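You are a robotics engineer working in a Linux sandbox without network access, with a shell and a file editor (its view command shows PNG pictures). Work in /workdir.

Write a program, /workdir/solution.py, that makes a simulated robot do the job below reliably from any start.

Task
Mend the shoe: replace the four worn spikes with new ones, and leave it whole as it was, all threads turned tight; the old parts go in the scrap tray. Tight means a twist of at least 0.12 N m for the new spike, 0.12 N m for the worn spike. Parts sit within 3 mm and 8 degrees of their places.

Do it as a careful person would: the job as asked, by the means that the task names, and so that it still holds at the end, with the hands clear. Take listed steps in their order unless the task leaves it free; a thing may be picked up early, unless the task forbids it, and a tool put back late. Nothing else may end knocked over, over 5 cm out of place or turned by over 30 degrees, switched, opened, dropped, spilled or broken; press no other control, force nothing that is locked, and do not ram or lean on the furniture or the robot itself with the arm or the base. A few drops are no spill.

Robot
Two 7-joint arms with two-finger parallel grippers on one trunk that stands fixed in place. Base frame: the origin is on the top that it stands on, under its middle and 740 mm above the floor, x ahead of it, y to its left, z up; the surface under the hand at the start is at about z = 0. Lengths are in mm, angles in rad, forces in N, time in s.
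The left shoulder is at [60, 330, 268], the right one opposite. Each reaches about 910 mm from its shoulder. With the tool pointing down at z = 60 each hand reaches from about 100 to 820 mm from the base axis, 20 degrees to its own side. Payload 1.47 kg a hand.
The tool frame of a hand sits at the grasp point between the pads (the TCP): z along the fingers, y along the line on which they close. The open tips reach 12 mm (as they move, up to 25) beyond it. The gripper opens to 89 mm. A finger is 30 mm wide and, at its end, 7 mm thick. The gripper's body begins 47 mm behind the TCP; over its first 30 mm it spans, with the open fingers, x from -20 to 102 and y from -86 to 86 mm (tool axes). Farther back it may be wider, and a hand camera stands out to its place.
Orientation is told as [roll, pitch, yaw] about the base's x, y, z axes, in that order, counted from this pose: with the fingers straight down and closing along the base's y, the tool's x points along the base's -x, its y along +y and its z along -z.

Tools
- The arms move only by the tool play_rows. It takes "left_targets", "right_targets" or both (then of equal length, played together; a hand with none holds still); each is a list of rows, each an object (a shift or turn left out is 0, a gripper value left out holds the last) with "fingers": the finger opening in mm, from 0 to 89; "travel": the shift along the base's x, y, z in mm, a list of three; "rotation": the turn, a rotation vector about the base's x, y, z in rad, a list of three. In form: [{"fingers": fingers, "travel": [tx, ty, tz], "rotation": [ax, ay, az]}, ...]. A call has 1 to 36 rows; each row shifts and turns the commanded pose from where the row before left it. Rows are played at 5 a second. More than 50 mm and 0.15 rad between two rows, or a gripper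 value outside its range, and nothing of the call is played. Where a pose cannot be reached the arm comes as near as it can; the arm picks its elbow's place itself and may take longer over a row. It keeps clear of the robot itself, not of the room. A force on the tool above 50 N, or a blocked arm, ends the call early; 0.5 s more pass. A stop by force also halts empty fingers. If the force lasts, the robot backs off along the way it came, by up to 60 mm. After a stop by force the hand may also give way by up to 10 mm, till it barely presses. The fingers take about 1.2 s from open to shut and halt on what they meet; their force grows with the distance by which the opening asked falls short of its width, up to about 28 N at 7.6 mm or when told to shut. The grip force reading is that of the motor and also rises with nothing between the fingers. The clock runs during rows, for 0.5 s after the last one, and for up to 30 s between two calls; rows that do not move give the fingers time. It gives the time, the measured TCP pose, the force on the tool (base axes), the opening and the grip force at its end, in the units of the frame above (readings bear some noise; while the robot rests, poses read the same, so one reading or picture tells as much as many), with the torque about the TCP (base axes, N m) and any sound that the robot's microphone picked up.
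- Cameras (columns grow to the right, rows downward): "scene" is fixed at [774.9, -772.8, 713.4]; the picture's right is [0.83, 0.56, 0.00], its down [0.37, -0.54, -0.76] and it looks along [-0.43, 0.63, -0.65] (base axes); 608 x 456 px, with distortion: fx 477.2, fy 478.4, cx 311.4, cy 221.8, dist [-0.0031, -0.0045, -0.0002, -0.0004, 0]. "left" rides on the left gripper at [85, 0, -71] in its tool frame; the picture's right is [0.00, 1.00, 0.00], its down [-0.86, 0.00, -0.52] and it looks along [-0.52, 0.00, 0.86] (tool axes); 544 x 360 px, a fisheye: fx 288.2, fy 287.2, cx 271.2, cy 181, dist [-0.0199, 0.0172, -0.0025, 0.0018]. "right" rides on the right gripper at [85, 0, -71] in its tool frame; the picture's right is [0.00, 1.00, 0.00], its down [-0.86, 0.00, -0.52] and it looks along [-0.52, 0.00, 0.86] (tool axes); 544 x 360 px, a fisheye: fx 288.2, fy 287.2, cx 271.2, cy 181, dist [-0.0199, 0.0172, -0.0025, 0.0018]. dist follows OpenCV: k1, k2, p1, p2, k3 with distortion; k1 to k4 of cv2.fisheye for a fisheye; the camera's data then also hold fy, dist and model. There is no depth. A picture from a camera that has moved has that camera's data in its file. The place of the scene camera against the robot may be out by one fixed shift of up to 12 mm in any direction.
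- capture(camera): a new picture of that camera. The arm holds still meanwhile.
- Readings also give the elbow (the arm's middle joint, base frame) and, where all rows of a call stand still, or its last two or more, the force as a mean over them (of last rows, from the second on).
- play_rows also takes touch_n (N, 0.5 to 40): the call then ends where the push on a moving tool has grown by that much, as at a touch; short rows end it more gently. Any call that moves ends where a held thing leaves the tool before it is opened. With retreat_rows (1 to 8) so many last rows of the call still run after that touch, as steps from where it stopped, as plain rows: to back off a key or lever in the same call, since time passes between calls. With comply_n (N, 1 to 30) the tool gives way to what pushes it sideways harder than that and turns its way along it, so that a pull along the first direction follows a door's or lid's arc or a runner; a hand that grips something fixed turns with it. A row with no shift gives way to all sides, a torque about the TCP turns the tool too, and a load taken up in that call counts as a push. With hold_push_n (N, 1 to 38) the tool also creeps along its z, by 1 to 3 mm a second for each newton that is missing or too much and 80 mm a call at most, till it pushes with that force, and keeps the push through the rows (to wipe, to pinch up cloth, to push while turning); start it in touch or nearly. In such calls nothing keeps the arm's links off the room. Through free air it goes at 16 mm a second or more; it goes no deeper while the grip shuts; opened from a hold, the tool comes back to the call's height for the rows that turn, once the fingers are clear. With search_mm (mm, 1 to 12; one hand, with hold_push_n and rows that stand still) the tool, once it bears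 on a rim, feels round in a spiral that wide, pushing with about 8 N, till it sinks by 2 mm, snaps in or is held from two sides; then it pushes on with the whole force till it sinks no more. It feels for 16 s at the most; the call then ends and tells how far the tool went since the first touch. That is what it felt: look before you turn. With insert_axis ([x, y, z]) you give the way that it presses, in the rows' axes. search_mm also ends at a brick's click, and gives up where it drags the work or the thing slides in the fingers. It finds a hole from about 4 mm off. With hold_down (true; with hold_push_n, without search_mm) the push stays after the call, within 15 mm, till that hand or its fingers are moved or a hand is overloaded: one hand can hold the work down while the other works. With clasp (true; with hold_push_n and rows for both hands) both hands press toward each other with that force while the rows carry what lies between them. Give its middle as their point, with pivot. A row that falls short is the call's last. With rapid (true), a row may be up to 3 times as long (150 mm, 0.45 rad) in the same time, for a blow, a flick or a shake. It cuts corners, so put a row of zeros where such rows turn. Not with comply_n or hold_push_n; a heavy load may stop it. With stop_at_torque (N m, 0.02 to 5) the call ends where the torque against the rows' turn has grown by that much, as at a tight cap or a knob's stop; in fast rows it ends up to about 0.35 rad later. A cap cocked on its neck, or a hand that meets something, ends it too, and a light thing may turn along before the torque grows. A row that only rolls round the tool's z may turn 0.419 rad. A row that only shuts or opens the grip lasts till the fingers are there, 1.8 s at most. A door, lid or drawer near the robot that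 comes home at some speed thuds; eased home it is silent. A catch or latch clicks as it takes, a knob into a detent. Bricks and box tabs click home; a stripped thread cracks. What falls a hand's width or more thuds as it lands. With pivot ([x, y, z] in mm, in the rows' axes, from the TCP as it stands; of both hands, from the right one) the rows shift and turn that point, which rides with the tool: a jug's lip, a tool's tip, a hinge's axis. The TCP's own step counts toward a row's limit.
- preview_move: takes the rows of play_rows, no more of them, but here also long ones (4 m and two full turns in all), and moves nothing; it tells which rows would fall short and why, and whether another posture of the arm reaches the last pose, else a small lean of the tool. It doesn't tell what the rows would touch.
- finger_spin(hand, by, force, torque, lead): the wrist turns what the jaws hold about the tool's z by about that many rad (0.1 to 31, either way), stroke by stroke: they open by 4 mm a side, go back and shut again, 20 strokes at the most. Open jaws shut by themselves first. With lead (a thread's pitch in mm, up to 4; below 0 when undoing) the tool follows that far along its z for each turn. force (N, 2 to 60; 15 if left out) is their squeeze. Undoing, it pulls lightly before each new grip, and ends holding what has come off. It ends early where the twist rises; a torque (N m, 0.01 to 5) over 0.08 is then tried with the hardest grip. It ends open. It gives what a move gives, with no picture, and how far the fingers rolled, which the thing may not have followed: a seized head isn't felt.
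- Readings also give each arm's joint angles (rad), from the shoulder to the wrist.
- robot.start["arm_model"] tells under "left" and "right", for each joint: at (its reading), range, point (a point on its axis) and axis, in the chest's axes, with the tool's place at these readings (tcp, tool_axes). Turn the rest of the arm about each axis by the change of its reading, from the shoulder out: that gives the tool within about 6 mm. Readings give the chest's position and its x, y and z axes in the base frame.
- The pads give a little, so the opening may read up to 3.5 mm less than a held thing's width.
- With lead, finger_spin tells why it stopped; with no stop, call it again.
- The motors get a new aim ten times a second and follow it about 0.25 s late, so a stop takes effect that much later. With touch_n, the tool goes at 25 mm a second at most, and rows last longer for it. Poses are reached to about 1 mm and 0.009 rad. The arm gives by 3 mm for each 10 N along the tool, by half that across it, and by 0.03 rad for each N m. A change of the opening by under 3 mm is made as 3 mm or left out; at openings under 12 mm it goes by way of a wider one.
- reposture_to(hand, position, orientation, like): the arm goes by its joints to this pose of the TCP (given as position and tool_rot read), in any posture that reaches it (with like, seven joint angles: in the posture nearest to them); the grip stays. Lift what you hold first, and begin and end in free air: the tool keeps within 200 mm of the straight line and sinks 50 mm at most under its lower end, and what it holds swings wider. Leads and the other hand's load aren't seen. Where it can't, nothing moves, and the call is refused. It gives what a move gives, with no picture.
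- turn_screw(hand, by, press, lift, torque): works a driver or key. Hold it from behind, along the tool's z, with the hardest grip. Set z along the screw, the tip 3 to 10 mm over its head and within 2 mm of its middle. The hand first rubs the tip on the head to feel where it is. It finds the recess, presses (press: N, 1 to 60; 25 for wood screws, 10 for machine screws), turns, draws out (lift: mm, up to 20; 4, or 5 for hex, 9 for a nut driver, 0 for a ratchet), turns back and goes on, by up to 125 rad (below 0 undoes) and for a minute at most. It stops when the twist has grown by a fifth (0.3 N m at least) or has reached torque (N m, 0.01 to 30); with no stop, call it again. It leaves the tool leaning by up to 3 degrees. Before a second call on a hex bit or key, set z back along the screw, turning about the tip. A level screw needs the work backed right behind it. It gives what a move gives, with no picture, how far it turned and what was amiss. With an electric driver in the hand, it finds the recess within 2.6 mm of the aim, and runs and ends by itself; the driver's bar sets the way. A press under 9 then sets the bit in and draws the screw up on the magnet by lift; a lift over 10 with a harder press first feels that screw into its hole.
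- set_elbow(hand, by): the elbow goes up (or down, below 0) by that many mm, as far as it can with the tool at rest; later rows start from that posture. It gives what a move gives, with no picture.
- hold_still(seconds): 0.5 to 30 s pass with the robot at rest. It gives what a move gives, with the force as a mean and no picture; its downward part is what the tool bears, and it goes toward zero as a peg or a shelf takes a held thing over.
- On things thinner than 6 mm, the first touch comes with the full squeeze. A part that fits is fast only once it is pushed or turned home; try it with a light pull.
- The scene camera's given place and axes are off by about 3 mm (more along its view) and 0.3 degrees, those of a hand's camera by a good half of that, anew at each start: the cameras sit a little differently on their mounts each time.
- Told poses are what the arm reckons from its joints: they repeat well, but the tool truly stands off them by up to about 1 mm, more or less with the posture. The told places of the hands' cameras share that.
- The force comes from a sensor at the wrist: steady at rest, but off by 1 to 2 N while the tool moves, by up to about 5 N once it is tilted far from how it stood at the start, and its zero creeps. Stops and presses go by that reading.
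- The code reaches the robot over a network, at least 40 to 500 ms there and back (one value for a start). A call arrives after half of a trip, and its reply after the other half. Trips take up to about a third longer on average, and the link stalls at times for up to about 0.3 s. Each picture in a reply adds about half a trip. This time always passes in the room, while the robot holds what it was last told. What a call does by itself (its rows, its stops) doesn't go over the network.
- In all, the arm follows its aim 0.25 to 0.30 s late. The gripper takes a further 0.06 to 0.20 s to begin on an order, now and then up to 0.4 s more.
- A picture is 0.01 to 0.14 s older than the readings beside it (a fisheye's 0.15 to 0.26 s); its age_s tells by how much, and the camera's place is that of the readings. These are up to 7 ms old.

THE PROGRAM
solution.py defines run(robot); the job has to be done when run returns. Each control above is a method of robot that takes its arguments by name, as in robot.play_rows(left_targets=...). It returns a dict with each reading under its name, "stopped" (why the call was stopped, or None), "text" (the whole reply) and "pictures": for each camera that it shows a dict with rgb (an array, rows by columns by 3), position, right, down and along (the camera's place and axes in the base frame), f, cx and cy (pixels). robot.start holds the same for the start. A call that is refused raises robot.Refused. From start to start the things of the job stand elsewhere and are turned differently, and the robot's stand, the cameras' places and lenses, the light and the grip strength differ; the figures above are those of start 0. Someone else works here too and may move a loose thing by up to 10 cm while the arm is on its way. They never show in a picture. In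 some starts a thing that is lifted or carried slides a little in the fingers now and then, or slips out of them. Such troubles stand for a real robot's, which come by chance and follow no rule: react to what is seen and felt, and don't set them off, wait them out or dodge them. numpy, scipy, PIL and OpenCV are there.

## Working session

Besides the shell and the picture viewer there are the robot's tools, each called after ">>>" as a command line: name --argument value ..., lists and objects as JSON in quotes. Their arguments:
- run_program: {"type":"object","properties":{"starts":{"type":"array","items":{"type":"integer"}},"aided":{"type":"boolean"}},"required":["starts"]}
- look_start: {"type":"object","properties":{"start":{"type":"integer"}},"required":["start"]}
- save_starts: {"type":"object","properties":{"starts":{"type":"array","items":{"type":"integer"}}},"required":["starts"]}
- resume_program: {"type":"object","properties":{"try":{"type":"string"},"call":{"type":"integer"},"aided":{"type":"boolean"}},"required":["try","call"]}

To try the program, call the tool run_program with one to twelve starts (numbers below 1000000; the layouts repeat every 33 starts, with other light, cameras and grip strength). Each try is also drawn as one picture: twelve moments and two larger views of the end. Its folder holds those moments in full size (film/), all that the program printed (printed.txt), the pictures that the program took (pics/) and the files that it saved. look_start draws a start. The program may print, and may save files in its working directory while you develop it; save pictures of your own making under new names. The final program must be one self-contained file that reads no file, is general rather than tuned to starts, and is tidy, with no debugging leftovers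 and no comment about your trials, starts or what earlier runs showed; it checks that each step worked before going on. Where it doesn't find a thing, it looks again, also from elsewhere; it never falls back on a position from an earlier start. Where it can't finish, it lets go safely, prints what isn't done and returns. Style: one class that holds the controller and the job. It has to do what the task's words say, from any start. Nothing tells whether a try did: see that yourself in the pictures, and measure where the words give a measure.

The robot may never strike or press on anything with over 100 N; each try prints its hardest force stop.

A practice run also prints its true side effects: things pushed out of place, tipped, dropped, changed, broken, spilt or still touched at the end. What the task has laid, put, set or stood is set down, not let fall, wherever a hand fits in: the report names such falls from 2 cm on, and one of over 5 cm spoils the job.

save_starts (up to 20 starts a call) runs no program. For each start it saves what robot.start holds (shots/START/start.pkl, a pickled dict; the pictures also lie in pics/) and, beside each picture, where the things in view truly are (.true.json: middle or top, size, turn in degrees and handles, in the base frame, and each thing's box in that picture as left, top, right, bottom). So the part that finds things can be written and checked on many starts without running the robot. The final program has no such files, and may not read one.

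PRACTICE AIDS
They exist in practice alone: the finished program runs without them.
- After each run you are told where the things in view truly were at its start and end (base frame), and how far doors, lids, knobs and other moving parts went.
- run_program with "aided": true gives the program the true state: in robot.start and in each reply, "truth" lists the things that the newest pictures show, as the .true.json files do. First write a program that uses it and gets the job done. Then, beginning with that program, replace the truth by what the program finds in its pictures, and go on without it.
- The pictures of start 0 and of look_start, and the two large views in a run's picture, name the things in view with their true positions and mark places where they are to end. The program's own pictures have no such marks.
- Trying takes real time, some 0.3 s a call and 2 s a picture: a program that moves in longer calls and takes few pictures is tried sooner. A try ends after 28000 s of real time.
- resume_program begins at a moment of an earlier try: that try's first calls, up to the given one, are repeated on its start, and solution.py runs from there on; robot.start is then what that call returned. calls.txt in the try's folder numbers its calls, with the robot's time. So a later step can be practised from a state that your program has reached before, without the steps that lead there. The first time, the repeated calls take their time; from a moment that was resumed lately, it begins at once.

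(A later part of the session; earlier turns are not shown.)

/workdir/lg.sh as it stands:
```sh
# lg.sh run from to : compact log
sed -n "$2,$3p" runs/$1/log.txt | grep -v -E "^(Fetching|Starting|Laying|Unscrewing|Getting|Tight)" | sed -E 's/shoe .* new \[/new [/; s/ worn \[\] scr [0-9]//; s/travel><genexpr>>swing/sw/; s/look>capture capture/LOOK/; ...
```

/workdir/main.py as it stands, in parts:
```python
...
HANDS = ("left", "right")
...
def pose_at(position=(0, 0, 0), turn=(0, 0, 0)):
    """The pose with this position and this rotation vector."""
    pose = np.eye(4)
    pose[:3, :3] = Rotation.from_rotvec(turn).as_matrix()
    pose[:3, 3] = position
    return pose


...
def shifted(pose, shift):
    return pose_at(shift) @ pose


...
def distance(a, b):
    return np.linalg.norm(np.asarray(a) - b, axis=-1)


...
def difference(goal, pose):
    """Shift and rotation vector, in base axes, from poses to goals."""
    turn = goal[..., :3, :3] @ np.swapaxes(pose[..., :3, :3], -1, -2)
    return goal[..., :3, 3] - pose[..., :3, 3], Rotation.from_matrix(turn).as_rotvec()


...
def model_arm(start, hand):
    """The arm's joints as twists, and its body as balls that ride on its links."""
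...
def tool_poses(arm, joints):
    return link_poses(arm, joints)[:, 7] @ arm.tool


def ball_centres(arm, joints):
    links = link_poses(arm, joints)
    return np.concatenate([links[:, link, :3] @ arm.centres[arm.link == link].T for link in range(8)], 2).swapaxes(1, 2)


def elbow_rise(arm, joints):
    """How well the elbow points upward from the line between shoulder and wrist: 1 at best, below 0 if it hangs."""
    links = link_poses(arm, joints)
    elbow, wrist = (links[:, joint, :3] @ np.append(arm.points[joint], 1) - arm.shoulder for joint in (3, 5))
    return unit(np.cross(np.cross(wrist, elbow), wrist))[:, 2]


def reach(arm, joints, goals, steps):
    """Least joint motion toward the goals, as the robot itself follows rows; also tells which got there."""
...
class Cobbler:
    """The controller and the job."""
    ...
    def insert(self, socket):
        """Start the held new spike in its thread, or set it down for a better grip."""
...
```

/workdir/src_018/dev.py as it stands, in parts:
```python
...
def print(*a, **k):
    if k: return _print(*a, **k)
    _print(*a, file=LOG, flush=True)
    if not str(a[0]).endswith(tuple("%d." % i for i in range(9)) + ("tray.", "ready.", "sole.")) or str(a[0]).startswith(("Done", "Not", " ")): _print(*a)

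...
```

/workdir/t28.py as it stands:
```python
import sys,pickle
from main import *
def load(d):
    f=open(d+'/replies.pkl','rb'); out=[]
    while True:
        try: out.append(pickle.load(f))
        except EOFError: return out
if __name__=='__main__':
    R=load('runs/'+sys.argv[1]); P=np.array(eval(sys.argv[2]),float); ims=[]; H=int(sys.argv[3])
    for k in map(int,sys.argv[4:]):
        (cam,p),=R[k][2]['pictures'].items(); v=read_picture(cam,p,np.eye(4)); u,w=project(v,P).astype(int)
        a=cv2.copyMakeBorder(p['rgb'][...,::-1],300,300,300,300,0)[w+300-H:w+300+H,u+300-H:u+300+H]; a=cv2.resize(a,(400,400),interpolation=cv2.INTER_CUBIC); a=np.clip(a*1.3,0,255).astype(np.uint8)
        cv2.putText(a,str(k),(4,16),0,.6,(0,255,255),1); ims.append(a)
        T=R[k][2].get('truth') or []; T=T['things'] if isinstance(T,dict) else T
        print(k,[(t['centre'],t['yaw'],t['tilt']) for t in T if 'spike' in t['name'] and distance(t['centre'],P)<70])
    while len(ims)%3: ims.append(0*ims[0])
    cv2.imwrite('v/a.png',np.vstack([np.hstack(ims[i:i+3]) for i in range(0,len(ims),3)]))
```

```bash
cd /workdir; cat > t48.py <<'EOF'
# null-space shifts made by the robot itself
import sys,re,types,glob
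from t28 import *
np.set_printoptions(precision=2,suppress=True,linewidth=220)
rows=[]
for d in sys.argv[1:]:
    R=load(d); c=Cobbler(types.SimpleNamespace(start=R[0])); prev=R[0]
    for k,r in enumerate(R[1:],1):
        if r[0] in('capture','refused'): continue
        if r[0]=='play_rows':
            h='left' if 'left_targets' in r[1] else 'right'; a=c.arms[h]; q0=np.array(prev[h+'_joint angles']); q1=np.array(r[2][h+'_joint angles'])
            T0,T1=tool_poses(a,np.array([q0,q1])); s,t=difference(T1,T0); q=q0[None]; n=int(max(np.linalg.norm(s)/10,np.linalg.norm(t)/.15))+1
            if np.linalg.norm(t)<2.8:
                for i in range(1,n+1): q=reach(a,q,(pose_at(T0[:3,3]+s*i/n,t*i/n)@shifted(T0,-T0[:3,3]))[None],2)[0]
                C=ball_centres(a,np.array([q[0],q1,q0])); dev=distance(C[0],C[1])[a.link<7].max()
                aa,bb=a.pairs; D=distance(C[:,aa],C[:,bb])-a.radius[aa]-a.radius[bb]
                rows.append((d[5:],k,h[0],dev,q0,q[0],q1,D.min(1),(a.link[aa[D[0].argmin()]],a.link[bb[D[0].argmin()]]),np.linalg.norm(s),np.linalg.norm(t),elbow_rise(a,np.array([q[0],q1]))))
        prev=r[2]
pickle.dump(rows,open('shifts.pkl','wb'))
print(len(rows))
for r in rows:
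    if r[3]>12: print(r[0],r[1],r[2],'dev %.0f'%r[3],'pred',r[5],'d',r[6]-r[5],'self',r[7].round(),'%d-%d'%r[8],'s %.0f t %.2f'%r[9:11],r[11])
EOF
OMP_NUM_THREADS=1 python t48.py runs/01[4578]_* runs/020_*
```

```text
9443
014_start20 333 l dev 20 pred [ 1.11 -1.71  1.73  2.5   0.92  1.71  1.67] d [-0.01  0.07  0.01  0.01 -0.03 -0.05  0.03] self [73. 72. 91.] 5-2 s 40 t 0.01 [-0.11 -0.04]
015_start22 469 l dev 18 pred [ 1.03  0.8   0.91  1.65 -0.84  1.66  1.67] d [ 0.06 -0.05 -0.1   0.01  0.06 -0.05 -0.04] self [120. 121. 119.] 7-5 s 40 t 0.00 [0.81 0.86]
015_start25 275 r dev 152 pred [-0.02 -1.11  1.53  2.84  0.98  1.44  2.26] d [ 0.1   0.49 -0.18  0.05 -0.33 -0.35  0.29] self [ 2.  8. 15.] 5-2 s 20 t 0.01 [0.44 0.82]
015_start26 46 l dev 101 pred [-0.13 -0.82  1.23  2.94  0.9   1.01 -0.83] d [ 0.26  0.27 -0.33  0.04 -0.33 -0.21  0.25] self [-1. 21. 35.] 5-2 s 67 t 0.01 [0.71 0.9 ]
015_start26 170 r dev 198 pred [ 1.   -1.3   1.94  2.91  0.78  1.31  2.11] d [ 0.25 -0.6   0.14 -0.06  0.3   0.51 -0.32] self [-10.   0.  22.] 5-2 s 55 t 0.01 [ 0.22 -0.35]
015_start26 175 r dev 64 pred [ 1.34 -1.87  2.05  2.8   1.05  1.9   1.9 ] d [-0.09  0.19 -0.04  0.02 -0.07 -0.17  0.09] self [13.  8. -1.] 5-2 s 48 t 0.00 [-0.3  -0.12]
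015_start26 177 r dev 20 pred [ 1.13 -1.71  1.76  2.64  0.77  1.83  1.98] d [-0.01  0.06 -0.    0.01 -0.02 -0.04  0.04] self [35. 35. 19.] 7-2 s 61 t 0.00 [-0.11 -0.05]
015_start26 429 r dev 196 pred [ 1.03 -1.31  1.92  2.91  0.77  1.34  2.11] d [ 0.24 -0.6   0.14 -0.06  0.29  0.49 -0.32] self [-9.  1. 20.] 5-2 s 49 t 0.01 [ 0.22 -0.36]
015_start26 430 r dev 21 pred [ 1.24 -1.94  1.98  2.81  0.99  1.86  1.78] d [-0.03  0.06 -0.02  0.01 -0.02 -0.05  0.03] self [11.  9.  1.] 5-2 s 20 t 0.00 [-0.37 -0.31]
015_start26 433 r dev 22 pred [ 1.18 -1.89  1.89  2.77  0.91  1.83  1.8 ] d [-0.02  0.07 -0.01  0.01 -0.02 -0.05  0.04] self [21. 20.  9.] 5-2 s 21 t 0.00 [-0.31 -0.25]
015_start26 437 r dev 22 pred [ 1.12 -1.83  1.81  2.73  0.83  1.8   1.83] d [-0.01  0.07 -0.01  0.01 -0.02 -0.05  0.04] self [32. 31. 20.] 5-2 s 20 t 0.00 [-0.25 -0.18]
015_start26 447 r dev 178 pred [ 1.03 -1.32  1.88  2.89  0.74  1.37  2.12] d [ 0.19 -0.55  0.11 -0.06  0.27  0.43 -0.31] self [-3.  4. 19.] 5-2 s 37 t 0.00 [ 0.22 -0.31]
015_start26 448 r dev 21 pred [ 1.19 -1.89  1.92  2.79  0.94  1.83  1.79] d [-0.02  0.07 -0.01  0.01 -0.02 -0.05  0.04] self [15. 14.  4.] 5-2 s 20 t 0.00 [-0.32 -0.26]
015_start26 451 r dev 21 pred [ 1.14 -1.84  1.84  2.75  0.86  1.8   1.82] d [-0.02  0.07 -0.01  0.01 -0.02 -0.05  0.04] self [26. 25. 14.] 5-2 s 20 t 0.00 [-0.26 -0.19]
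015_start26 471 r dev 195 pred [ 1.04 -1.32  1.91  2.91  0.76  1.34  2.12] d [ 0.23 -0.6   0.14 -0.06  0.29  0.49 -0.32] self [-9.  1. 20.] 5-2 s 46 t 0.01 [ 0.22 -0.36]
015_start26 472 r dev 21 pred [ 1.23 -1.94  1.96  2.81  0.98  1.86  1.77] d [-0.03  0.07 -0.02  0.01 -0.02 -0.06  0.03] self [10.  9.  1.] 5-2 s 20 t 0.00 [-0.37 -0.31]
015_start26 475 r dev 23 pred [ 1.17 -1.89  1.87  2.77  0.9   1.83  1.8 ] d [-0.02  0.07 -0.01  0.01 -0.02 -0.06  0.04] self [21. 20.  9.] 5-2 s 20 t 0.00 [-0.31 -0.25]
015_start26 479 r dev 21 pred [ 1.12 -1.83  1.79  2.73  0.83  1.8   1.83] d [-0.01  0.07 -0.01  0.01 -0.02 -0.05  0.04] self [32. 31. 20.] 5-2 s 20 t 0.00 [-0.25 -0.18]
015_start26 499 r dev 207 pred [ 1.02 -1.31  1.94  2.92  0.79  1.32  2.11] d [ 0.27 -0.62  0.15 -0.06  0.3   0.53 -0.33] self [-12.   0.  20.] 5-2 s 54 t 0.00 [ 0.21 -0.38]
015_start26 500 r dev 30 pred [ 1.32 -1.9   2.18  2.9   1.17  1.82  1.8 ] d [ 0.06 -0.08  0.03 -0.01  0.03  0.09 -0.03] self [-7. -3.  0.] 5-2 s 22 t 0.01 [-0.37 -0.45]
015_start26 503 r dev 109 pred [ 1.31 -1.99  2.04  2.76  1.08  1.96  1.83] d [-0.15  0.33 -0.06  0.03 -0.12 -0.29  0.16] self [24. 16. -4.] 5-2 s 55 t 0.00 [-0.4  -0.09]
015_start26 568 r dev 206 pred [ 1.   -1.31  1.94  2.92  0.79  1.31  2.1 ] d [ 0.27 -0.62  0.15 -0.06  0.3   0.53 -0.33] self [-12.  -0.  20.] 5-2 s 55 t 0.01 [ 0.22 -0.38]
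015_start26 569 r dev 19 pred [ 1.31 -1.89  2.18  2.9   1.17  1.81  1.8 ] d [ 0.04 -0.05  0.02 -0.    0.02  0.05 -0.02] self [-7. -5. -0.] 5-2 s 21 t 0.01 [-0.37 -0.41]
015_start26 572 r dev 88 pred [ 1.28 -1.95  2.04  2.75  1.06  1.91  1.85] d [-0.12  0.27 -0.05  0.03 -0.1  -0.24  0.13] self [24. 19. -4.] 5-2 s 55 t 0.00 [-0.36 -0.11]
015_start26 574 r dev 22 pred [ 1.06 -1.71  1.76  2.6   0.77  1.8   1.97] d [-0.01  0.07  0.    0.01 -0.03 -0.05  0.04] self [45. 44. 30.] 7-2 s 59 t 0.00 [-0.11 -0.04]
015_start7 67 r dev 15 pred [ 1.68 -1.16 -0.58  2.92 -0.55  1.36 -0.8 ] d [-0.04  0.02  0.04  0.    0.03 -0.02 -0.04] self [90. 90. 89.] 7-1 s 2 t 0.02 [0.49 0.51]
017_start26 250 l dev 120 pred [-1.29  1.26  1.74  2.95 -1.2   1.19 -1.01] d [ 0.06  0.39 -0.07 -0.02 -0.16  0.36  0.1 ] self [18. 22. 34.] 5-2 s 59 t 0.01 [ 0.33 -0.06]
017_start26 258 l dev 120 pred [-1.3   1.26  1.74  2.96 -1.2   1.19 -1.01] d [ 0.06  0.39 -0.07 -0.02 -0.16  0.36  0.09] self [17. 21. 35.] 5-2 s 59 t 0.01 [ 0.32 -0.06]
017_start26 265 l dev 101 pred [-1.44  1.36  1.65  2.96 -1.13  1.23 -1.18] d [ 0.02  0.33 -0.06 -0.02 -0.14  0.29  0.1 ] self [15. 20. 26.] 5-2 s 42 t 0.01 [ 0.22 -0.11]
017_start26 266 l dev 87 pred [-1.42  1.67  1.49  2.94 -1.36  1.49 -1.1 ] d [-0.03  0.28 -0.05 -0.01 -0.1   0.27  0.04] self [21. 23. 20.] 5-2 s 20 t 0.00 [-0.11 -0.39]
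017_start26 269 l dev 22 pred [-1.42  1.97  1.55  2.91 -1.37  1.79 -1.04] d [ 0.   -0.07  0.01  0.    0.02 -0.07 -0.01] self [25. 25. 23.] 5-2 s 20 t 0.00 [-0.39 -0.32]
018_start36 263 r dev 85 pred [-0.99  0.51  2.02  2.96 -0.86  0.6   0.81] d [ 0.18  0.25 -0.22 -0.04 -0.26  0.22  0.18] self [22. 24. 26.] 5-2 s 17 t 0.00 [0.9  0.74]
018_start41 263 r dev 14 pred [-1.94  0.81  2.75  2.84 -0.32  1.09  0.82] d [ 0.06  0.02 -0.05 -0.   -0.04  0.01  0.04] self [82. 79. 68.] 5-2 s 2 t 2.09 [0.72 0.71]
018_start41 311 r dev 126 pred [-0.88  0.59  1.74  2.92 -1.45  0.35  0.62] d [-0.53 -0.32  0.73  0.13  1.   -0.35 -0.7 ] self [26. 25. 39.] 5-2 s 138 t 0.01 [0.84 0.99]
018_start41 312 r dev 130 pred [-1.14  0.14  2.22  3.05 -0.39 -0.14 -0.12] d [ 0.54 -0.02 -0.09 -0.19  1.96  0.05 -1.53] self [ 8.  3. 25.] 5-2 s 21 t 0.00 [0.98 0.99]
018_start41 314 r dev 12 pred [-1.42  0.2   2.9   2.99  1.04 -0.   -1.12] d [-0.09  0.03  0.06  0.02 -0.16  0.    0.13] self [22. 23.  3.] 5-2 s 20 t 0.01 [1. 1.]
018_start41 315 r dev 166 pred [-2.19  1.22  3.21  2.86  0.28  1.21 -0.64] d [ 0.55  0.06 -0.38  0.   -0.52 -0.01  0.48] self [92. 83. 23.] 5-2 s 221 t 0.00 [0.4  0.34]
020_start54 128 r dev 121 pred [-0.73 -0.23  1.83  2.52  0.33  0.77 -0.23] d [ 0.53  0.41 -0.57  0.   -0.58 -0.02  0.44] self [ 80.  94. 105.] 5-2 s 62 t 0.01 [0.97 0.98]
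020_start61 21 l dev 23 pred [-1.85  0.6   2.81  2.73 -0.23  1.    2.46] d [ 0.12  0.03 -0.11 -0.   -0.08  0.02  0.07] self [103.  97.  83.] 5-2 s 1 t 2.10 [0.81 0.79]
020_start61 298 r dev 84 pred [-1.16  0.75  2.32  2.94 -0.71  0.9   2.08] d [ 0.22  0.21 -0.23 -0.03 -0.23  0.19  0.18] self [39. 35. 36.] 5-2 s 11 t 0.02 [0.79 0.61]
020_start61 300 r dev 18 pred [-0.93  0.99  2.14  2.89 -0.9   1.15  2.25] d [-0.04 -0.05  0.04  0.01  0.04 -0.04 -0.03] self [42. 42. 36.] 5-2 s 13 t 0.02 [0.59 0.63]
020_start61 310 r dev 21 pred [-1.14  0.56  2.24  3.01 -0.76  0.65  2.35] d [-0.09 -0.05  0.12  0.01  0.1  -0.04 -0.07] self [24. 28. 35.] 5-2 s 41 t 0.01 [0.9  0.92]
020_start61 311 r dev 12 pred [-1.2   0.39  2.31  3.02 -0.66  0.48  2.29] d [-0.08 -0.02  0.1   0.01  0.08 -0.02 -0.05] self [23. 27. 28.] 5-2 s 19 t 0.01 [0.96 0.97]
020_start63 229 r dev 100 pred [-0.49  0.86  1.9   2.95 -1.06  1.55  0.06] d [ 0.11  0.31 -0.12 -0.03 -0.11  0.28  0.12] self [22. 24. 32.] 5-2 s 40 t 0.00 [0.68 0.41]
020_start63 234 r dev 19 pred [-0.43  1.25  1.96  2.91 -1.04  1.95  0.14] d [ 0.03  0.05 -0.02 -0.01 -0.01  0.05  0.03] self [31. 32. 22.] 5-2 s 60 t 0.01 [0.35 0.3 ]
```

```bash
cd /workdir; cat > /tmp/x.py <<'EOF'
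import pickle,numpy as np
np.set_printoptions(precision=2,suppress=True,linewidth=220)
rows=pickle.load(open('/workdir/shifts.pkl','rb')); S=pickle.load(open('/workdir/shots/0/start.pkl','rb'))
for h in('left','right'): print(np.array(S['arm_model'][h]['range']).T)
lim=np.array(S['arm_model']['right']['range']).T
Q=np.array([r[5] for r in rows]); dev=np.array([r[3] for r in rows]); M=np.minimum(Q-lim[0],lim[1]-Q); self_=np.array([r[7][0] for r in rows])
for j in range(7):
    print('joint',j+1,[ '%.2f:%d/%d'%(a,((M[:,j]>=a)&(M[:,j]<a+.05)&(dev>8)).sum(),((M[:,j]>=a)&(M[:,j]<a+.05)).sum()) for a in np.arange(0,.5,.05)])
print('self',['%d:%d/%d'%(a,((self_>=a)&(self_<a+10)&(dev>8)).sum(),((self_>=a)&(self_<a+10)).sum()) for a in range(-10,80,10)])
for r,m in zip(rows,M):
    if m[3]<.27 and r[0][:3]>'016': print(r[0],r[1],'dev %.0f'%r[3],r[5],'self %.0f'%r[7][0],'s %.0f'%r[9])
EOF
python /tmp/x.py | head -120; cat t33.py; python t33.py 020_start54 127 128 129
```

```text
[[-3.05 -2.02 -3.05 -0.05 -3.05 -1.66 -3.05]
 [ 3.05  2.06  3.05  3.16  3.05  3.11  3.05]]
[[-3.05 -2.02 -3.05 -0.05 -3.05 -1.66 -3.05]
 [ 3.05  2.06  3.05  3.16  3.05  3.11  3.05]]
joint 1 ['0.00:0/0', '0.05:0/0', '0.10:0/3', '0.15:0/0', '0.20:0/2', '0.25:0/8', '0.30:0/4', '0.35:0/9', '0.40:0/12', '0.45:0/34']
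joint 2 ['0.00:2/3', '0.05:6/8', '0.10:6/11', '0.15:4/8', '0.20:0/2', '0.25:0/14', '0.30:3/21', '0.35:1/18', '0.40:0/8', '0.45:0/20']
joint 3 ['0.00:0/0', '0.05:0/0', '0.10:0/0', '0.15:1/1', '0.20:1/1', '0.25:1/1', '0.30:0/11', '0.35:0/37', '0.40:0/26', '0.45:0/40']
joint 4 ['0.00:0/0', '0.05:0/0', '0.10:2/53', '0.15:4/224', '0.20:14/465', '0.25:12/454', '0.30:3/444', '0.35:7/817', '0.40:6/979', '0.45:0/662']
joint 5 ['0.00:0/0', '0.05:0/0', '0.10:0/0', '0.15:0/0', '0.20:0/0', '0.25:0/0', '0.30:0/0', '0.35:0/0', '0.40:0/0', '0.45:0/0']
joint 6 ['0.00:0/0', '0.05:0/0', '0.10:0/0', '0.15:0/0', '0.20:0/0', '0.25:0/0', '0.30:0/0', '0.35:0/0', '0.40:0/0', '0.45:0/0']
joint 7 ['0.00:0/0', '0.05:0/0', '0.10:0/0', '0.15:0/27', '0.20:0/84', '0.25:0/148', '0.30:0/124', '0.35:0/98', '0.40:1/117', '0.45:0/85']
self ['-10:10/14', '0:2/8', '10:7/19', '20:14/86', '30:5/133', '40:2/292', '50:0/322', '60:0/388', '70:2/800']
017_start13 110 dev 2 [ 0.93 -1.36 -0.8   2.89 -0.78  1.54 -0.56] self 94 s 13
017_start13 113 dev 0 [ 0.47 -1.07 -0.45  2.93 -0.4   1.26  1.15] self 90 s 1
017_start13 114 dev 0 [ 0.47 -1.07 -0.45  2.93 -0.4   1.26  1.15] self 90 s 0
017_start13 115 dev 0 [ 0.47 -1.06 -0.45  2.93 -0.4   1.25  1.15] self 91 s 1
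017_start13 118 dev 4 [ 0.47 -1.07 -0.45  2.93 -0.4   1.26  1.16] self 90 s 1
017_start13 119 dev 0 [ 0.46 -1.07 -0.44  2.93 -0.39  1.25  1.15] self 89 s 0
017_start13 120 dev 3 [ 0.46 -1.06 -0.43  2.93 -0.39  1.25  1.15] self 90 s 0
017_start13 125 dev 0 [ 0.47 -1.06 -0.45  2.93 -0.4   1.25  1.16] self 91 s 1
017_start13 126 dev 0 [ 0.47 -1.07 -0.44  2.92 -0.4   1.27  1.17] self 92 s 4
017_start13 127 dev 1 [ 0.48 -1.08 -0.42  2.89 -0.38  1.31  1.16] self 97 s 12
017_start13 155 dev 0 [ 0.65 -1.15 -0.57  2.89 -0.52  1.36 -0.27] self 99 s 5
017_start13 156 dev 1 [ 0.64 -1.14 -0.58  2.92 -0.54  1.33 -0.27] self 95 s 11
017_start13 157 dev 2 [ 0.63 -1.14 -0.57  2.92 -0.54  1.33 -0.26] self 93 s 1
017_start13 158 dev 0 [ 0.63 -1.14 -0.56  2.92 -0.54  1.32 -0.26] self 93 s 1
017_start13 164 dev 3 [ 0.62 -1.12 -0.55  2.91 -0.51  1.33 -0.29] self 95 s 2
017_start13 165 dev 0 [ 0.63 -1.14 -0.55  2.9  -0.51  1.35 -0.29] self 98 s 6
017_start13 166 dev 1 [ 0.62 -1.13 -0.59  2.93 -0.54  1.31 -0.29] self 93 s 14
017_start13 167 dev 1 [ 0.62 -1.12 -0.57  2.92 -0.53  1.32 -0.29] self 94 s 4
017_start13 168 dev 0 [ 0.62 -1.12 -0.57  2.92 -0.53  1.32 -0.29] self 94 s 0
017_start13 171 dev 1 [ 0.62 -1.12 -0.57  2.92 -0.53  1.32 -0.28] self 94 s 1
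017_start13 172 dev 0 [ 0.62 -1.13 -0.57  2.92 -0.53  1.32 -0.3 ] self 94 s 1
017_start13 173 dev 0 [ 0.62 -1.13 -0.57  2.92 -0.53  1.32 -0.3 ] self 94 s 0
017_start13 176 dev 1 [ 0.61 -1.12 -0.57  2.92 -0.52  1.31 -0.3 ] self 94 s 1
017_start13 177 dev 0 [ 0.61 -1.13 -0.57  2.92 -0.52  1.31 -0.3 ] self 94 s 1
017_start13 178 dev 2 [ 0.65 -1.15 -0.6   2.91 -0.55  1.33 -0.44] self 95 s 1
017_start13 179 dev 0 [ 0.65 -1.14 -0.6   2.92 -0.55  1.33 -0.44] self 95 s 0
017_start13 181 dev 2 [ 0.61 -1.13 -0.54  2.89 -0.49  1.34 -0.3 ] self 98 s 1
017_start13 186 dev 1 [ 0.63 -1.65 -0.65  2.95 -0.67  1.8   0.25] self 46 s 129
017_start13 187 dev 0 [ 0.62 -1.65 -0.66  2.95 -0.68  1.81  0.24] self 47 s 2
017_start13 188 dev 2 [ 0.6  -1.67 -0.7   2.99 -0.72  1.79  0.24] self 47 s 13
017_start13 189 dev 0 [ 0.59 -1.68 -0.69  2.98 -0.7   1.79  0.22] self 46 s 4
017_start13 190 dev 0 [ 0.59 -1.68 -0.69  2.98 -0.71  1.79  0.22] self 47 s 1
017_start13 191 dev 0 [ 0.05 -1.37 -0.33  3.04 -0.33  1.47  1.85] self 39 s 1
017_start13 192 dev 0 [ 0.05 -1.37 -0.33  3.04 -0.33  1.47  1.85] self 39 s 0
017_start13 193 dev 0 [ 0.05 -1.37 -0.32  3.04 -0.32  1.47  1.85] self 39 s 1
017_start13 194 dev 1 [ 0.59 -1.68 -0.68  2.98 -0.7   1.79  0.22] self 46 s 1
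017_start13 195 dev 0 [ 0.6  -1.67 -0.68  2.98 -0.7   1.79  0.23] self 47 s 1
017_start13 196 dev 0 [ 0.05 -1.38 -0.33  3.04 -0.33  1.47  1.84] self 39 s 1
017_start13 197 dev 1 [ 0.05 -1.37 -0.33  3.03 -0.33  1.47  1.84] self 40 s 0
017_start13 198 dev 0 [ 0.05 -1.37 -0.33  3.03 -0.33  1.47  1.84] self 40 s 0
017_start13 199 dev 1 [ 0.59 -1.67 -0.68  2.98 -0.7   1.79  0.23] self 46 s 0
017_start13 200 dev 1 [ 0.6  -1.67 -0.69  2.98 -0.7   1.79  0.23] self 46 s 1
017_start13 201 dev 0 [ 0.59 -1.67 -0.69  2.98 -0.7   1.79  0.23] self 47 s 0
017_start13 202 dev 0 [ 0.04 -1.38 -0.33  3.04 -0.33  1.47  1.84] self 39 s 1
017_start13 203 dev 0 [ 0.05 -1.38 -0.33  3.04 -0.33  1.47  1.84] self 39 s 0
017_start13 204 dev 0 [ 0.04 -1.39 -0.33  3.04 -0.33  1.48  1.84] self 38 s 1
017_start13 205 dev 1 [ 0.6  -1.68 -0.69  2.98 -0.7   1.8   0.23] self 47 s 0
017_start13 206 dev 1 [ 0.6  -1.67 -0.69  2.98 -0.7   1.8   0.23] self 47 s 1
017_start13 207 dev 0 [ 0.05 -1.38 -0.33  3.04 -0.33  1.48  1.85] self 39 s 1
017_start13 208 dev 0 [ 0.05 -1.38 -0.33  3.02 -0.32  1.49  1.85] self 39 s 4
017_start13 209 dev 1 [ 0.06 -1.37 -0.31  2.99 -0.3   1.51  1.85] self 38 s 12
017_start13 210 dev 0 [ 0.66 -1.67 -0.64  2.93 -0.67  1.83  0.26] self 46 s 1
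017_start13 235 dev 0 [ 0.15 -1.39 -0.38  2.98 -0.37  1.54  2.19] self 42 s 42
017_start13 237 dev 1 [ 0.14 -1.4  -0.39  3.   -0.38  1.53  2.18] self 41 s 6
017_start13 238 dev 2 [ 0.13 -1.4  -0.41  3.03 -0.4   1.5   2.18] self 41 s 11
017_start13 239 dev 4 [ 0.12 -1.41 -0.41  3.03 -0.4   1.5   2.16] self 41 s 0
017_start13 240 dev 0 [ 0.11 -1.41 -0.4   3.03 -0.39  1.5   2.15] self 41 s 0
017_start13 241 dev 0 [ 0.66 -1.71 -0.72  2.97 -0.74  1.84  0.54] self 43 s 2
017_start13 242 dev 0 [ 0.66 -1.71 -0.72  2.97 -0.74  1.84  0.53] self 43 s 0
017_start13 243 dev 0 [ 0.66 -1.71 -0.71  2.97 -0.74  1.84  0.53] self 42 s 0
017_start13 244 dev 0 [ 0.65 -1.72 -0.72  2.98 -0.74  1.84  0.53] self 42 s 2
017_start13 245 dev 1 [ 0.66 -1.71 -0.7   2.96 -0.72  1.84  0.53] self 42 s 6
017_start13 246 dev 2 [ 0.09 -1.4  -0.37  3.03 -0.37  1.5   2.15] self 41 s 1
017_start13 247 dev 0 [ 0.11 -1.39 -0.37  3.   -0.36  1.51  2.16] self 42 s 7
017_start13 248 dev 2 [ 0.09 -1.4  -0.39  3.05 -0.38  1.48  2.15] self 42 s 14
017_start13 249 dev 0 [ 0.1  -1.38 -0.37  3.03 -0.37  1.49  2.16] self 42 s 4
017_start13 250 dev 0 [ 0.1  -1.38 -0.37  3.03 -0.37  1.48  2.16] self 42 s 0
017_start13 251 dev 1 [ 0.64 -1.7  -0.71  2.97 -0.72  1.83  0.53] self 42 s 1
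017_start13 252 dev 1 [ 0.64 -1.69 -0.7   2.98 -0.73  1.83  0.53] self 41 s 0
017_start13 253 dev 0 [ 0.1  -1.37 -0.37  3.03 -0.36  1.48  2.16] self 42 s 1
017_start13 254 dev 0 [ 0.09 -1.39 -0.38  3.04 -0.37  1.49  2.15] self 41 s 1
017_start13 255 dev 0 [ 0.09 -1.39 -0.38  3.03 -0.37  1.49  2.14] self 41 s 0
017_start13 256 dev 4 [ 0.57 -1.64 -0.68  2.98 -0.69  1.77  0.75] self 40 s 1
017_start13 257 dev 0 [ 0.56 -1.63 -0.68  2.98 -0.68  1.76  0.75] self 41 s 0
017_start13 258 dev 1 [ 0.08 -1.38 -0.37  3.04 -0.36  1.49  2.14] self 40 s 1
017_start13 259 dev 0 [ 0.09 -1.38 -0.37  3.03 -0.37  1.48  2.14] self 42 s 3
017_start13 260 dev 0 [ 0.09 -1.39 -0.37  3.04 -0.36  1.49  2.14] self 40 s 3
017_start13 261 dev 0 [ 0.09 -1.39 -0.37  3.04 -0.36  1.48  2.15] self 41 s 1
017_start13 262 dev 2 [ 0.13 -1.42 -0.4   3.04 -0.4   1.51  2.  ] self 39 s 0
017_start13 263 dev 0 [ 0.13 -1.42 -0.4   3.04 -0.4   1.5   2.  ] self 39 s 0
017_start13 264 dev 1 [ 0.14 -1.42 -0.38  3.01 -0.38  1.53  2.01] self 39 s 12
017_start13 265 dev 1 [ 0.09 -1.4  -0.33  3.01 -0.34  1.51  2.14] self 40 s 0
017_start13 266 dev 2 [ 0.11 -1.38 -0.31  2.95 -0.31  1.55  2.15] self 36 s 21
017_start13 269 dev 2 [-0.17 -1.08 -0.3   2.94 -0.28  1.27  1.07] self 87 s 50
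017_start13 270 dev 1 [-0.18 -1.06 -0.32  2.96 -0.29  1.22  1.07] self 82 s 13
017_start13 271 dev 0 [-0.19 -1.06 -0.31  2.96 -0.28  1.24  1.06] self 83 s 3
017_start13 272 dev 0 [-0.18 -1.05 -0.31  2.95 -0.28  1.24  1.07] self 84 s 1
017_start13 273 dev 1 [-0.68 -1.04  0.17  2.96  0.16  1.21  2.75] self 47 s 1
017_start13 274 dev 0 [-0.68 -1.04  0.17  2.96  0.16  1.21  2.75] self 47 s 0
017_start13 275 dev 0 [-0.69 -1.03  0.18  2.96  0.16  1.21  2.75] self 48 s 1
017_start13 276 dev 1 [-0.19 -1.06 -0.3   2.96 -0.28  1.24  1.06] self 83 s 1
017_start13 277 dev 0 [-0.19 -1.06 -0.3   2.96 -0.28  1.24  1.07] self 83 s 1
017_start13 278 dev 0 [-0.68 -1.03  0.17  2.96  0.16  1.22  2.76] self 47 s 1
017_start13 279 dev 0 [-0.69 -1.03  0.18  2.96  0.16  1.22  2.75] self 47 s 0
017_start13 280 dev 0 [-0.69 -1.03  0.18  2.96  0.16  1.22  2.75] self 47 s 0
017_start13 281 dev 1 [-0.19 -1.07 -0.3   2.96 -0.28  1.24  1.06] self 83 s 0
017_start13 282 dev 0 [-0.18 -1.05 -0.31  2.95 -0.28  1.24  1.07] self 84 s 1
017_start13 283 dev 0 [-0.19 -1.05 -0.31  2.95 -0.28  1.24  1.07] self 84 s 0
017_start13 284 dev 1 [-0.68 -1.03  0.17  2.96  0.16  1.21  2.76] self 47 s 1
017_start13 285 dev 0 [-0.69 -1.04  0.17  2.96  0.16  1.21  2.75] self 47 s 0
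017_start13 286 dev 0 [-0.69 -1.04  0.17  2.96  0.17  1.21  2.75] self 47 s 1
017_start13 287 dev 1 [-0.18 -1.06 -0.3   2.96 -0.28  1.24  1.06] self 83 s 1
017_start13 288 dev 0 [-0.19 -1.06 -0.3   2.96 -0.28  1.24  1.06] self 83 s 0
017_start13 289 dev 1 [-0.68 -1.04  0.17  2.96  0.16  1.21  2.75] self 47 s 1
017_start13 290 dev 0 [-0.69 -1.04  0.17  2.95  0.16  1.23  2.75] self 46 s 4
017_start13 291 dev 0 [-0.69 -1.05  0.17  2.92  0.16  1.27  2.75] self 45 s 12
017_start13 292 dev 2 [-0.16 -1.07 -0.3   2.91 -0.28  1.29  1.08] self 91 s 1
017_start13 297 dev 1 [-0.08 -0.59 -1.13  2.93 -1.16  0.66  1.42] self 94 s 41
from t28 import *
np.set_printoptions(precision=1,suppress=True,linewidth=200)
R=load('runs/'+sys.argv[1]); arms={h:model_arm(R[0],h) for h in HANDS}
for k in map(int,sys.argv[2:]):
    r=R[k]; kw=r[1]; h=kw.get('hand') or ('left' if 'left_targets' in kw else 'right'); o=HANDS[h=='left']; arm=arms[h]
    q=np.array(r[2][h+'_joint angles']); C=ball_centres(arm,q[None])[0]; O=np.c_[ball_centres(arms[o],np.array([r[2][o+'_joint angles']]))[0],arms[o].radius]
    print(k,h,q,r[2][o+'_joint angles'],kw.get(h+'_targets',[0])[0])
    for nm,B in(('mast',MAST),('other',O)):
        d=ball_distance(C,B)-arm.radius; d[arm.link<2]=999; i=d.argmin(); j=(distance(B[:,:3],C[i])-B[:,3]).argmin()
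        print('   ',nm,'%.0f'%d[i],'L',arm.link[i],'r',arm.radius[i],C[i],'to',B[j], arms[o].link[j] if nm=='other' else '')
    own=np.c_[C,arm.radius][arm.link==0]; d=ball_distance(C,own)-arm.radius; d[arm.link<5]=999; i=d.argmin(); print('    own %.0f'%d[i],arm.link[i],arm.radius[i],C[i],r[2][h+'_grip_width'],'short' in r[2]['text'])
    d=solid_distance(C,STAND)-arm.radius; i=d.argmin(); print('    stand %.0f'%d[i],arm.link[i],arm.radius[i],C[i])Traceback (most recent call last):
  File "/tmp/x.py", line 11, in <module>
    if m[3]<.27 and r[0][:3]>'016': print(r[0],r[1],'dev %.0f'%r[3],r[5],'self %.0f'%r[7][0],'s %.0f'%r[9])
                                    ~~~~~^^^^^^^^^^^^^^^^^^^^^^^^^^^^^^^^^^^^^^^^^^^^^^^^^^^^^^^^^^^^^^^^^^
BrokenPipeError: [Errno 32] Broken pipe
Traceback (most recent call last):
  File "/workdir/t33.py", line 6, in <module>
    q=np.array(r[2][h+'_joint angles']); C=ball_centres(arm,q[None])[0]; O=np.c_[ball_centres(arms[o],np.array([r[2][o+'_joint angles']]))[0],arms[o].radius]
               ~~~~^^^^^^^^^^^^^^^^^^^
KeyError: 'right_joint angles'
```

```bash
cd /workdir; python t33.py 020_start54 128 129; sh lg.sh 020_start54 1 400 220 | grep -E "^12[5-9] "; cat > /tmp/x.py <<'EOF'
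import pickle,numpy as np,sys,types
sys.path.insert(0,'/workdir')
from main import *
np.set_printoptions(precision=2,suppress=True,linewidth=220)
rows=pickle.load(open('/workdir/shifts.pkl','rb')); S=pickle.load(open('/workdir/shots/0/start.pkl','rb'))
arms={h[0]:model_arm(S,h) for h in HANDS}
out=[]
for r in rows:
    a=arms[r[2]]; C=ball_centres(a,np.array([r[5],r[6]])); D=distance(C[:,:,None],C[:,None])-a.radius-a.radius[:,None]
    f=lambda A,B:D[:,np.isin(a.link,A)][:,:,np.isin(a.link,B)].min((1,2))
    out.append((f([5],[0,1,2]),f([6],[0,1,2]),f([7],[0,1,2]),r))
for k,nm in enumerate(('5','6','7')):
    s=np.array([o[k][0] for o in out]); other=np.array([min(o[j][0] for j in range(3) if j!=k) for o in out]); dev=np.array([o[3][3] for o in out])
    print(nm,['%d:%d/%d'%(a,((s>=a)&(s<a+5)&(dev>8)&(other>s)).sum(),((s>=a)&(s<a+5)&(other>s)).sum()) for a in range(10,70,5)])
for o in out:
    r=o[3]
    if r[0][:3]>'016' and o[0][0]<45 and (r[9]>8 or r[3]>5): print(r[0],r[1],'dev %.0f'%r[3],r[5],o[0].round(),o[1].round(),o[2].round(),'s %.0f'%r[9])
EOF
python /tmp/x.py | head -90
```

```text
128 right [-0.2  0.2  1.3  2.5 -0.3  0.8  0.2] [2.079, -0.384, 0.902, 1.782, 0.03, 1.716, 1.843] {'travel': [-0.7992098242572467, -1.362383033335888, -8.525011929955836], 'rotation': [0.0003049033926513406, -0.00017676958363363614, 0.0005149851111973295]}
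    mast 147 L 7 r 11.0 [175.1  13.1  95.6] to [ -3.8   0.  110.   22. ] 
    other 260 L 6 r 46.0 [245.1  16.3 305.5] to [ 68.9 325.3 267.7  52. ] 1
    own 259 7 19.0 [212.1 -41.3 149.4] 24.8 False
    stand 68 1 52.0 [  58.1 -339.6  267.7]
129 right [-0.1  0.3  1.1  2.5 -0.4  0.7  0.3] [2.079, -0.384, 0.902, 1.782, 0.03, 1.716, 1.843] {'travel': [0.019443508853817966, 0.03705072179418409, -1.4567339811419555], 'rotation': [1.5581832334699873e-05, -8.94021838532596e-06, -0.00020750393442743421]}
    mast 150 L 7 r 11.0 [176.1  13.6  77.7] to [ -3.8   0.  110.   22. ] 
    other 259 L 6 r 46.0 [246.2  16.6 287.6] to [ 68.9 325.3 267.7  52. ] 1
    own 257 6 46.0 [229.7 -58.2 290.4] 24.8 False
    stand 68 1 52.0 [  59.2 -339.8  267.7]
125 <genexpr>>swing>reposture r   t 272.5 p [66.3, 36.5, 299.4] F [0.4, -0.1, -0.1] w 24.8 q [-0.801, 0.59, 2.407, 2.253, -0.175, 1.274, 0.721] 
126 <genexpr>>swing>reposture r   t 274.8 p [229.7, -12.6, 112.4] F [0.3, -0.3, -0.3] w 24.8 q [-0.752, 0.209, 1.841, 2.431, -0.232, 0.958, 0.22] 
127 scrap>LOOK right
128 scrap>put_down>move r 7x{'travel': [-0.8, -1.36, -8.53]} {'touch_n': 10.0} t 278.9 p [223.6, -23.1, 52.6] F [0.2, -0.2, 0.2] w 24.8  
129 scrap>put_down>feel_toward r 26x{'travel': [0.02, 0.04, -1.46]} {'touch_n': 3.0} t 282.4 p [223.5, -22.2, 34.7] F [0.1, 0.2, 0.6] w 24.8  ["stopped in row 14 (right hand): touch
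5 ['10:4/6', '15:3/12', '20:11/29', '25:3/36', '30:3/34', '35:1/44', '40:1/48', '45:0/104', '50:0/98', '55:0/109', '60:0/111', '65:0/224']
6 ['10:0/0', '15:0/0', '20:0/0', '25:0/0', '30:0/0', '35:0/0', '40:0/0', '45:0/0', '50:0/0', '55:0/0', '60:0/0', '65:0/0']
7 ['10:0/0', '15:0/0', '20:0/8', '25:0/12', '30:0/28', '35:1/27', '40:1/74', '45:0/65', '50:0/74', '55:0/42', '60:0/32', '65:0/14']
017_start26 45 dev 1 [ 0.13 -0.54  0.85  2.96  0.52  0.81 -0.58] [27. 28.] [47. 47.] [120. 120.] s 41
017_start26 46 dev 1 [ 0.1  -0.45  0.9   2.98  0.51  0.7  -0.56] [23. 23.] [41. 41.] [123. 123.] s 18
017_start26 48 dev 1 [ 0.14 -0.54  0.84  2.95  0.5   0.82 -0.57] [30. 30.] [51. 51.] [122. 122.] s 21
017_start26 49 dev 1 [ 0.16 -0.61  0.8   2.92  0.49  0.91 -0.57] [38. 38.] [61. 61.] [117. 117.] s 19
017_start26 250 dev 120 [-1.29  1.26  1.74  2.95 -1.2   1.19 -1.01] [18. 22.] [25. 30.] [75. 73.] s 59
017_start26 258 dev 120 [-1.3   1.26  1.74  2.96 -1.2   1.19 -1.01] [17. 21.] [24. 29.] [75. 72.] s 59
017_start26 265 dev 101 [-1.44  1.36  1.65  2.96 -1.13  1.23 -1.18] [15. 20.] [21. 27.] [73. 71.] s 42
017_start26 266 dev 87 [-1.42  1.67  1.49  2.94 -1.36  1.49 -1.1 ] [21. 23.] [27. 30.] [82. 84.] s 20
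017_start26 269 dev 22 [-1.42  1.97  1.55  2.91 -1.37  1.79 -1.04] [25. 25.] [35. 34.] [73. 73.] s 20
018_start35 42 dev 1 [-1.09  0.66  1.91  2.87 -0.96  0.78 -0.41] [35. 35.] [52. 52.] [121. 121.] s 61
018_start35 43 dev 1 [-1.01  0.57  1.8   2.87 -0.98  0.68 -0.4 ] [33. 33.] [50. 50.] [125. 124.] s 17
018_start35 45 dev 1 [-1.08  0.65  1.91  2.87 -0.95  0.78 -0.41] [36. 36.] [54. 54.] [122. 122.] s 18
018_start35 46 dev 1 [-1.14  0.73  2.    2.86 -0.91  0.88 -0.42] [41. 41.] [60. 60.] [120. 120.] s 20
018_start35 55 dev 1 [-2.52  1.45  1.34  2.93 -1.04  1.18 -1.38] [26. 26.] [34. 34.] [86. 86.] s 40
018_start35 56 dev 2 [-2.46  1.43  1.25  2.93 -1.13  1.11 -1.34] [28. 28.] [35. 35.] [89. 89.] s 22
018_start35 58 dev 2 [-2.57  1.48  1.5   2.88 -0.89  1.28 -1.4 ] [30. 30.] [45. 45.] [82. 82.] s 60
018_start35 134 dev 1 [-1.02  0.95  1.88  2.89 -1.15  1.21 -0.22] [33. 33.] [46. 46.] [97. 97.] s 59
018_start35 135 dev 0 [-0.97  0.91  1.79  2.89 -1.22  1.15 -0.19] [30. 30.] [43. 43.] [102. 102.] s 18
018_start35 137 dev 0 [-1.03  0.95  1.89  2.9  -1.16  1.21 -0.22] [31. 31.] [43. 43.] [95. 95.] s 18
018_start35 138 dev 0 [-1.04  0.99  1.98  2.89 -1.08  1.28 -0.24] [36. 36.] [51. 51.] [92. 92.] s 20
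018_start35 303 dev 1 [-1.1   1.34  1.73  2.92 -1.2   1.35 -1.36] [25. 25.] [35. 35.] [81. 81.] s 60
018_start35 304 dev 0 [-1.09  1.32  1.64  2.92 -1.28  1.3  -1.36] [24. 24.] [34. 34.] [88. 88.] s 18
018_start35 306 dev 0 [-1.1   1.34  1.72  2.91 -1.19  1.34 -1.37] [25. 25.] [36. 36.] [81. 81.] s 18
018_start35 307 dev 0 [-1.11  1.36  1.82  2.9  -1.11  1.39 -1.38] [30. 30.] [43. 43.] [76. 76.] s 21
018_start36 40 dev 3 [-0.92  0.59  1.92  2.86 -0.9   0.74 -0.27] [38. 38.] [57. 57.] [133. 132.] s 62
018_start36 41 dev 3 [-0.83  0.52  1.8   2.86 -0.93  0.65 -0.27] [35. 35.] [54. 54.] [134. 135.] s 16
018_start36 43 dev 1 [-0.94  0.6   1.93  2.87 -0.91  0.74 -0.27] [36. 36.] [55. 55.] [131. 131.] s 18
018_start36 44 dev 1 [-0.99  0.69  2.02  2.86 -0.88  0.84 -0.28] [41. 41.] [61. 61.] [129. 129.] s 20
018_start36 114 dev 3 [-0.88  0.74  1.92  2.9  -1.39  1.02 -0.96] [35. 35.] [46. 46.] [100. 100.] s 59
018_start36 115 dev 4 [-0.78  0.67  1.79  2.89 -1.48  0.95 -0.88] [33. 33.] [44. 44.] [106. 107.] s 22
018_start36 117 dev 1 [-0.89  0.73  1.92  2.9  -1.39  1.01 -0.95] [34. 34.] [45. 45.] [100. 100.] s 21
018_start36 118 dev 2 [-0.94  0.86  2.13  2.9  -1.22  1.16 -1.02] [42. 42.] [54. 54.] [90. 89.] s 41
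018_start36 188 dev 3 [-0.9   0.62  1.94  2.83 -0.94  0.95 -0.24] [44. 44.] [67. 67.] [126. 126.] s 59
018_start36 189 dev 4 [-0.82  0.55  1.83  2.83 -0.98  0.86 -0.22] [41. 41.] [62. 62.] [129. 129.] s 19
018_start36 191 dev 1 [-0.91  0.62  1.94  2.83 -0.94  0.94 -0.23] [43. 43.] [65. 65.] [125. 125.] s 18
018_start36 262 dev 2 [-1.05  0.6   2.11  2.96 -0.83  0.71  0.8 ] [27. 27.] [38. 38.] [120. 120.] s 60
018_start36 263 dev 85 [-0.99  0.51  2.02  2.96 -0.86  0.6   0.81] [22. 24.] [33. 35.] [122. 113.] s 17
018_start36 265 dev 1 [-0.88  0.82  1.91  2.93 -1.07  0.91  0.97] [26. 26.] [36. 36.] [109. 109.] s 18
018_start36 266 dev 0 [-0.92  0.9   2.01  2.92 -1.    1.    0.94] [30. 30.] [43. 43.] [107. 107.] s 21
018_start37 40 dev 1 [ 0.76 -0.39  0.7   2.94  0.48  0.55 -0.56] [43. 43.] [63. 63.] [151. 151.] s 60
018_start37 41 dev 0 [ 0.73 -0.29  0.73  2.95  0.45  0.45 -0.54] [40. 40.] [59. 59.] [154. 154.] s 17
018_start37 43 dev 0 [ 0.76 -0.39  0.69  2.94  0.47  0.56 -0.57] [44. 44.] [64. 64.] [151. 151.] s 18
018_start37 135 dev 1 [ 0.83 -0.53  0.74  2.98  0.58  0.84 -0.04] [33. 33.] [51. 52.] [115. 115.] s 78
018_start37 136 dev 0 [ 0.8  -0.43  0.77  2.99  0.59  0.73 -0.03] [29. 29.] [47. 47.] [124. 124.] s 17
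018_start37 139 dev 0 [ 0.83 -0.53  0.74  2.98  0.58  0.83 -0.03] [33. 33.] [51. 51.] [115. 115.] s 16
018_start38 251 dev 0 [-0.59  0.82  1.87  2.89 -0.88  1.37  0.33] [30. 30.] [47. 47.] [74. 74.] s 40
018_start38 252 dev 0 [-0.59  0.79  1.79  2.92 -0.95  1.31  0.33] [23. 23.] [35. 35.] [67. 67.] s 20
018_start41 311 dev 126 [-0.88  0.59  1.74  2.92 -1.45  0.35  0.62] [26. 25.] [34. 36.] [120. 153.] s 138
018_start41 312 dev 130 [-1.14  0.14  2.22  3.05 -0.39 -0.14 -0.12] [8. 3.] [20. 58.] [141. 116.] s 21
018_start41 314 dev 12 [-1.42  0.2   2.9   2.99  1.04 -0.   -1.12] [22. 23.] [82. 77.] [153. 159.] s 20
018_start44 238 dev 2 [-0.98  0.37  2.16  2.86 -0.57  0.58  1.19] [44. 44.] [69. 69.] [144. 144.] s 59
018_start44 239 dev 0 [-0.9   0.27  2.07  2.87 -0.53  0.47  1.15] [37. 37.] [62. 62.] [146. 146.] s 19
018_start44 241 dev 0 [-0.97  0.37  2.15  2.86 -0.6   0.58  1.2 ] [44. 44.] [69. 69.] [144. 144.] s 19
018_start45 46 dev 3 [-1.12  0.46  1.94  2.82 -0.76  0.64 -0.07] [44. 44.] [70. 70.] [150. 149.] s 60
018_start45 47 dev 1 [-1.01  0.37  1.81  2.82 -0.75  0.54 -0.08] [40. 40.] [64. 64.] [150. 150.] s 19
018_start45 49 dev 1 [-1.12  0.48  1.93  2.82 -0.77  0.65 -0.06] [44. 44.] [69. 69.] [149. 149.] s 19
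018_start45 62 dev 1 [-2.12  0.32  1.73  2.8  -0.7   0.5   1.83] [42. 42.] [69. 69.] [140. 140.] s 20
018_start45 209 dev 3 [-1.08  0.59  1.97  2.84 -0.83  0.93  0.06] [43. 43.] [66. 66.] [125. 125.] s 61
018_start45 210 dev 4 [-1.    0.51  1.86  2.84 -0.86  0.83  0.07] [38. 38.] [60. 60.] [130. 131.] s 19
018_start45 212 dev 1 [-1.08  0.58  1.97  2.83 -0.82  0.93  0.06] [43. 43.] [66. 66.] [125. 125.] s 20
018_start47 40 dev 1 [-0.83  0.81  1.93  2.89 -0.93  1.08  0.41] [32. 32.] [48. 48.] [102. 102.] s 59
018_start47 41 dev 0 [-0.77  0.75  1.83  2.9  -0.99  1.    0.42] [29. 29.] [43. 43.] [109. 109.] s 19
018_start47 43 dev 0 [-0.83  0.82  1.93  2.9  -0.94  1.08  0.4 ] [31. 31.] [47. 47.] [102. 102.] s 18
018_start47 44 dev 0 [-0.86  0.87  2.01  2.88 -0.88  1.16  0.39] [38. 38.] [56. 56.] [95. 95.] s 20
018_start47 132 dev 0 [-2.19  1.55  1.92  2.92 -1.23  1.63 -2.66] [30. 30.] [41. 41.] [56. 56.] s 20
018_start47 134 dev 0 [-2.2   1.55  1.86  2.93 -1.29  1.61 -2.66] [26. 26.] [34. 34.] [66. 66.] s 12
018_start47 136 dev 0 [-2.16  1.55  2.03  2.88 -1.12  1.68 -2.66] [41. 41.] [57. 57.] [36. 36.] s 40
018_start47 206 dev 4 [-1.01  0.57  2.23  2.94 -0.8   1.05 -0.16] [37. 36.] [51. 51.] [101. 101.] s 59
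018_start47 207 dev 3 [-0.96  0.48  2.15  2.93 -0.82  0.95 -0.15] [32. 33.] [46. 47.] [106. 106.] s 18
018_start47 209 dev 1 [-1.01  0.57  2.23  2.93 -0.8   1.06 -0.16] [38. 37.] [53. 53.] [101. 101.] s 18
018_start47 282 dev 3 [-0.96  0.53  2.19  2.9  -0.58  1.04  0.23] [38. 37.] [59. 59.] [97. 97.] s 57
018_start47 283 dev 4 [-0.9   0.45  2.11  2.91 -0.59  0.94  0.22] [32. 32.] [52. 52.] [106. 106.] s 18
018_start47 285 dev 1 [-0.96  0.53  2.18  2.9  -0.58  1.04  0.22] [38. 37.] [59. 59.] [97. 97.] s 18
018_start47 297 dev 1 [-2.19  1.59  1.91  2.92 -1.24  1.66 -2.66] [29. 29.] [39. 39.] [56. 56.] s 21
018_start47 299 dev 0 [-2.2   1.58  1.84  2.93 -1.3   1.64 -2.67] [25. 25.] [33. 33.] [67. 67.] s 14
018_start47 301 dev 0 [-2.15  1.59  2.02  2.88 -1.13  1.7  -2.65] [40. 40.] [55. 55.] [37. 37.] s 39
018_start47 310 dev 2 [-2.64  1.48  1.34  2.86 -1.06  1.14 -1.3 ] [38. 38.] [53. 52.] [104. 104.] s 61
018_start47 311 dev 1 [-2.63  1.46  1.28  2.85 -1.1   1.1  -1.31] [41. 41.] [56. 56.] [111. 111.] s 14
018_start47 314 dev 2 [-2.64  1.46  1.34  2.86 -1.05  1.13 -1.31] [38. 38.] [52. 52.] [104. 104.] s 50
018_start47 315 dev 2 [-2.72  1.51  1.56  2.79 -0.84  1.3  -1.37] [45. 45.] [70. 70.] [95. 95.] s 61
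020_start49 46 dev 0 [-0.8   0.45  1.74  2.81 -0.84  0.59  1.18] [43. 43.] [67. 68.] [150. 150.] s 17
020_start49 122 dev 3 [-1.18  0.57  2.    2.89 -0.85  0.71  0.03] [34. 34.] [51. 51.] [131. 130.] s 60
020_start49 123 dev 4 [-1.1   0.48  1.89  2.89 -0.87  0.6   0.04] [30. 30.] [47. 46.] [132. 133.] s 18
020_start49 125 dev 0 [-1.19  0.57  2.    2.89 -0.85  0.71  0.03] [34. 34.] [51. 51.] [130. 130.] s 19
020_start49 126 dev 1 [-1.24  0.66  2.08  2.88 -0.82  0.82  0.02] [40. 40.] [59. 59.] [129. 129.] s 20
020_start50 39 dev 1 [-1.04  0.83  1.81  2.85 -1.1   0.93  0.17] [39. 39.] [57. 57.] [125. 125.] s 60
020_start50 40 dev 0 [-0.98  0.78  1.71  2.84 -1.16  0.86  0.2 ] [38. 38.] [56. 56.] [128. 128.] s 17
```

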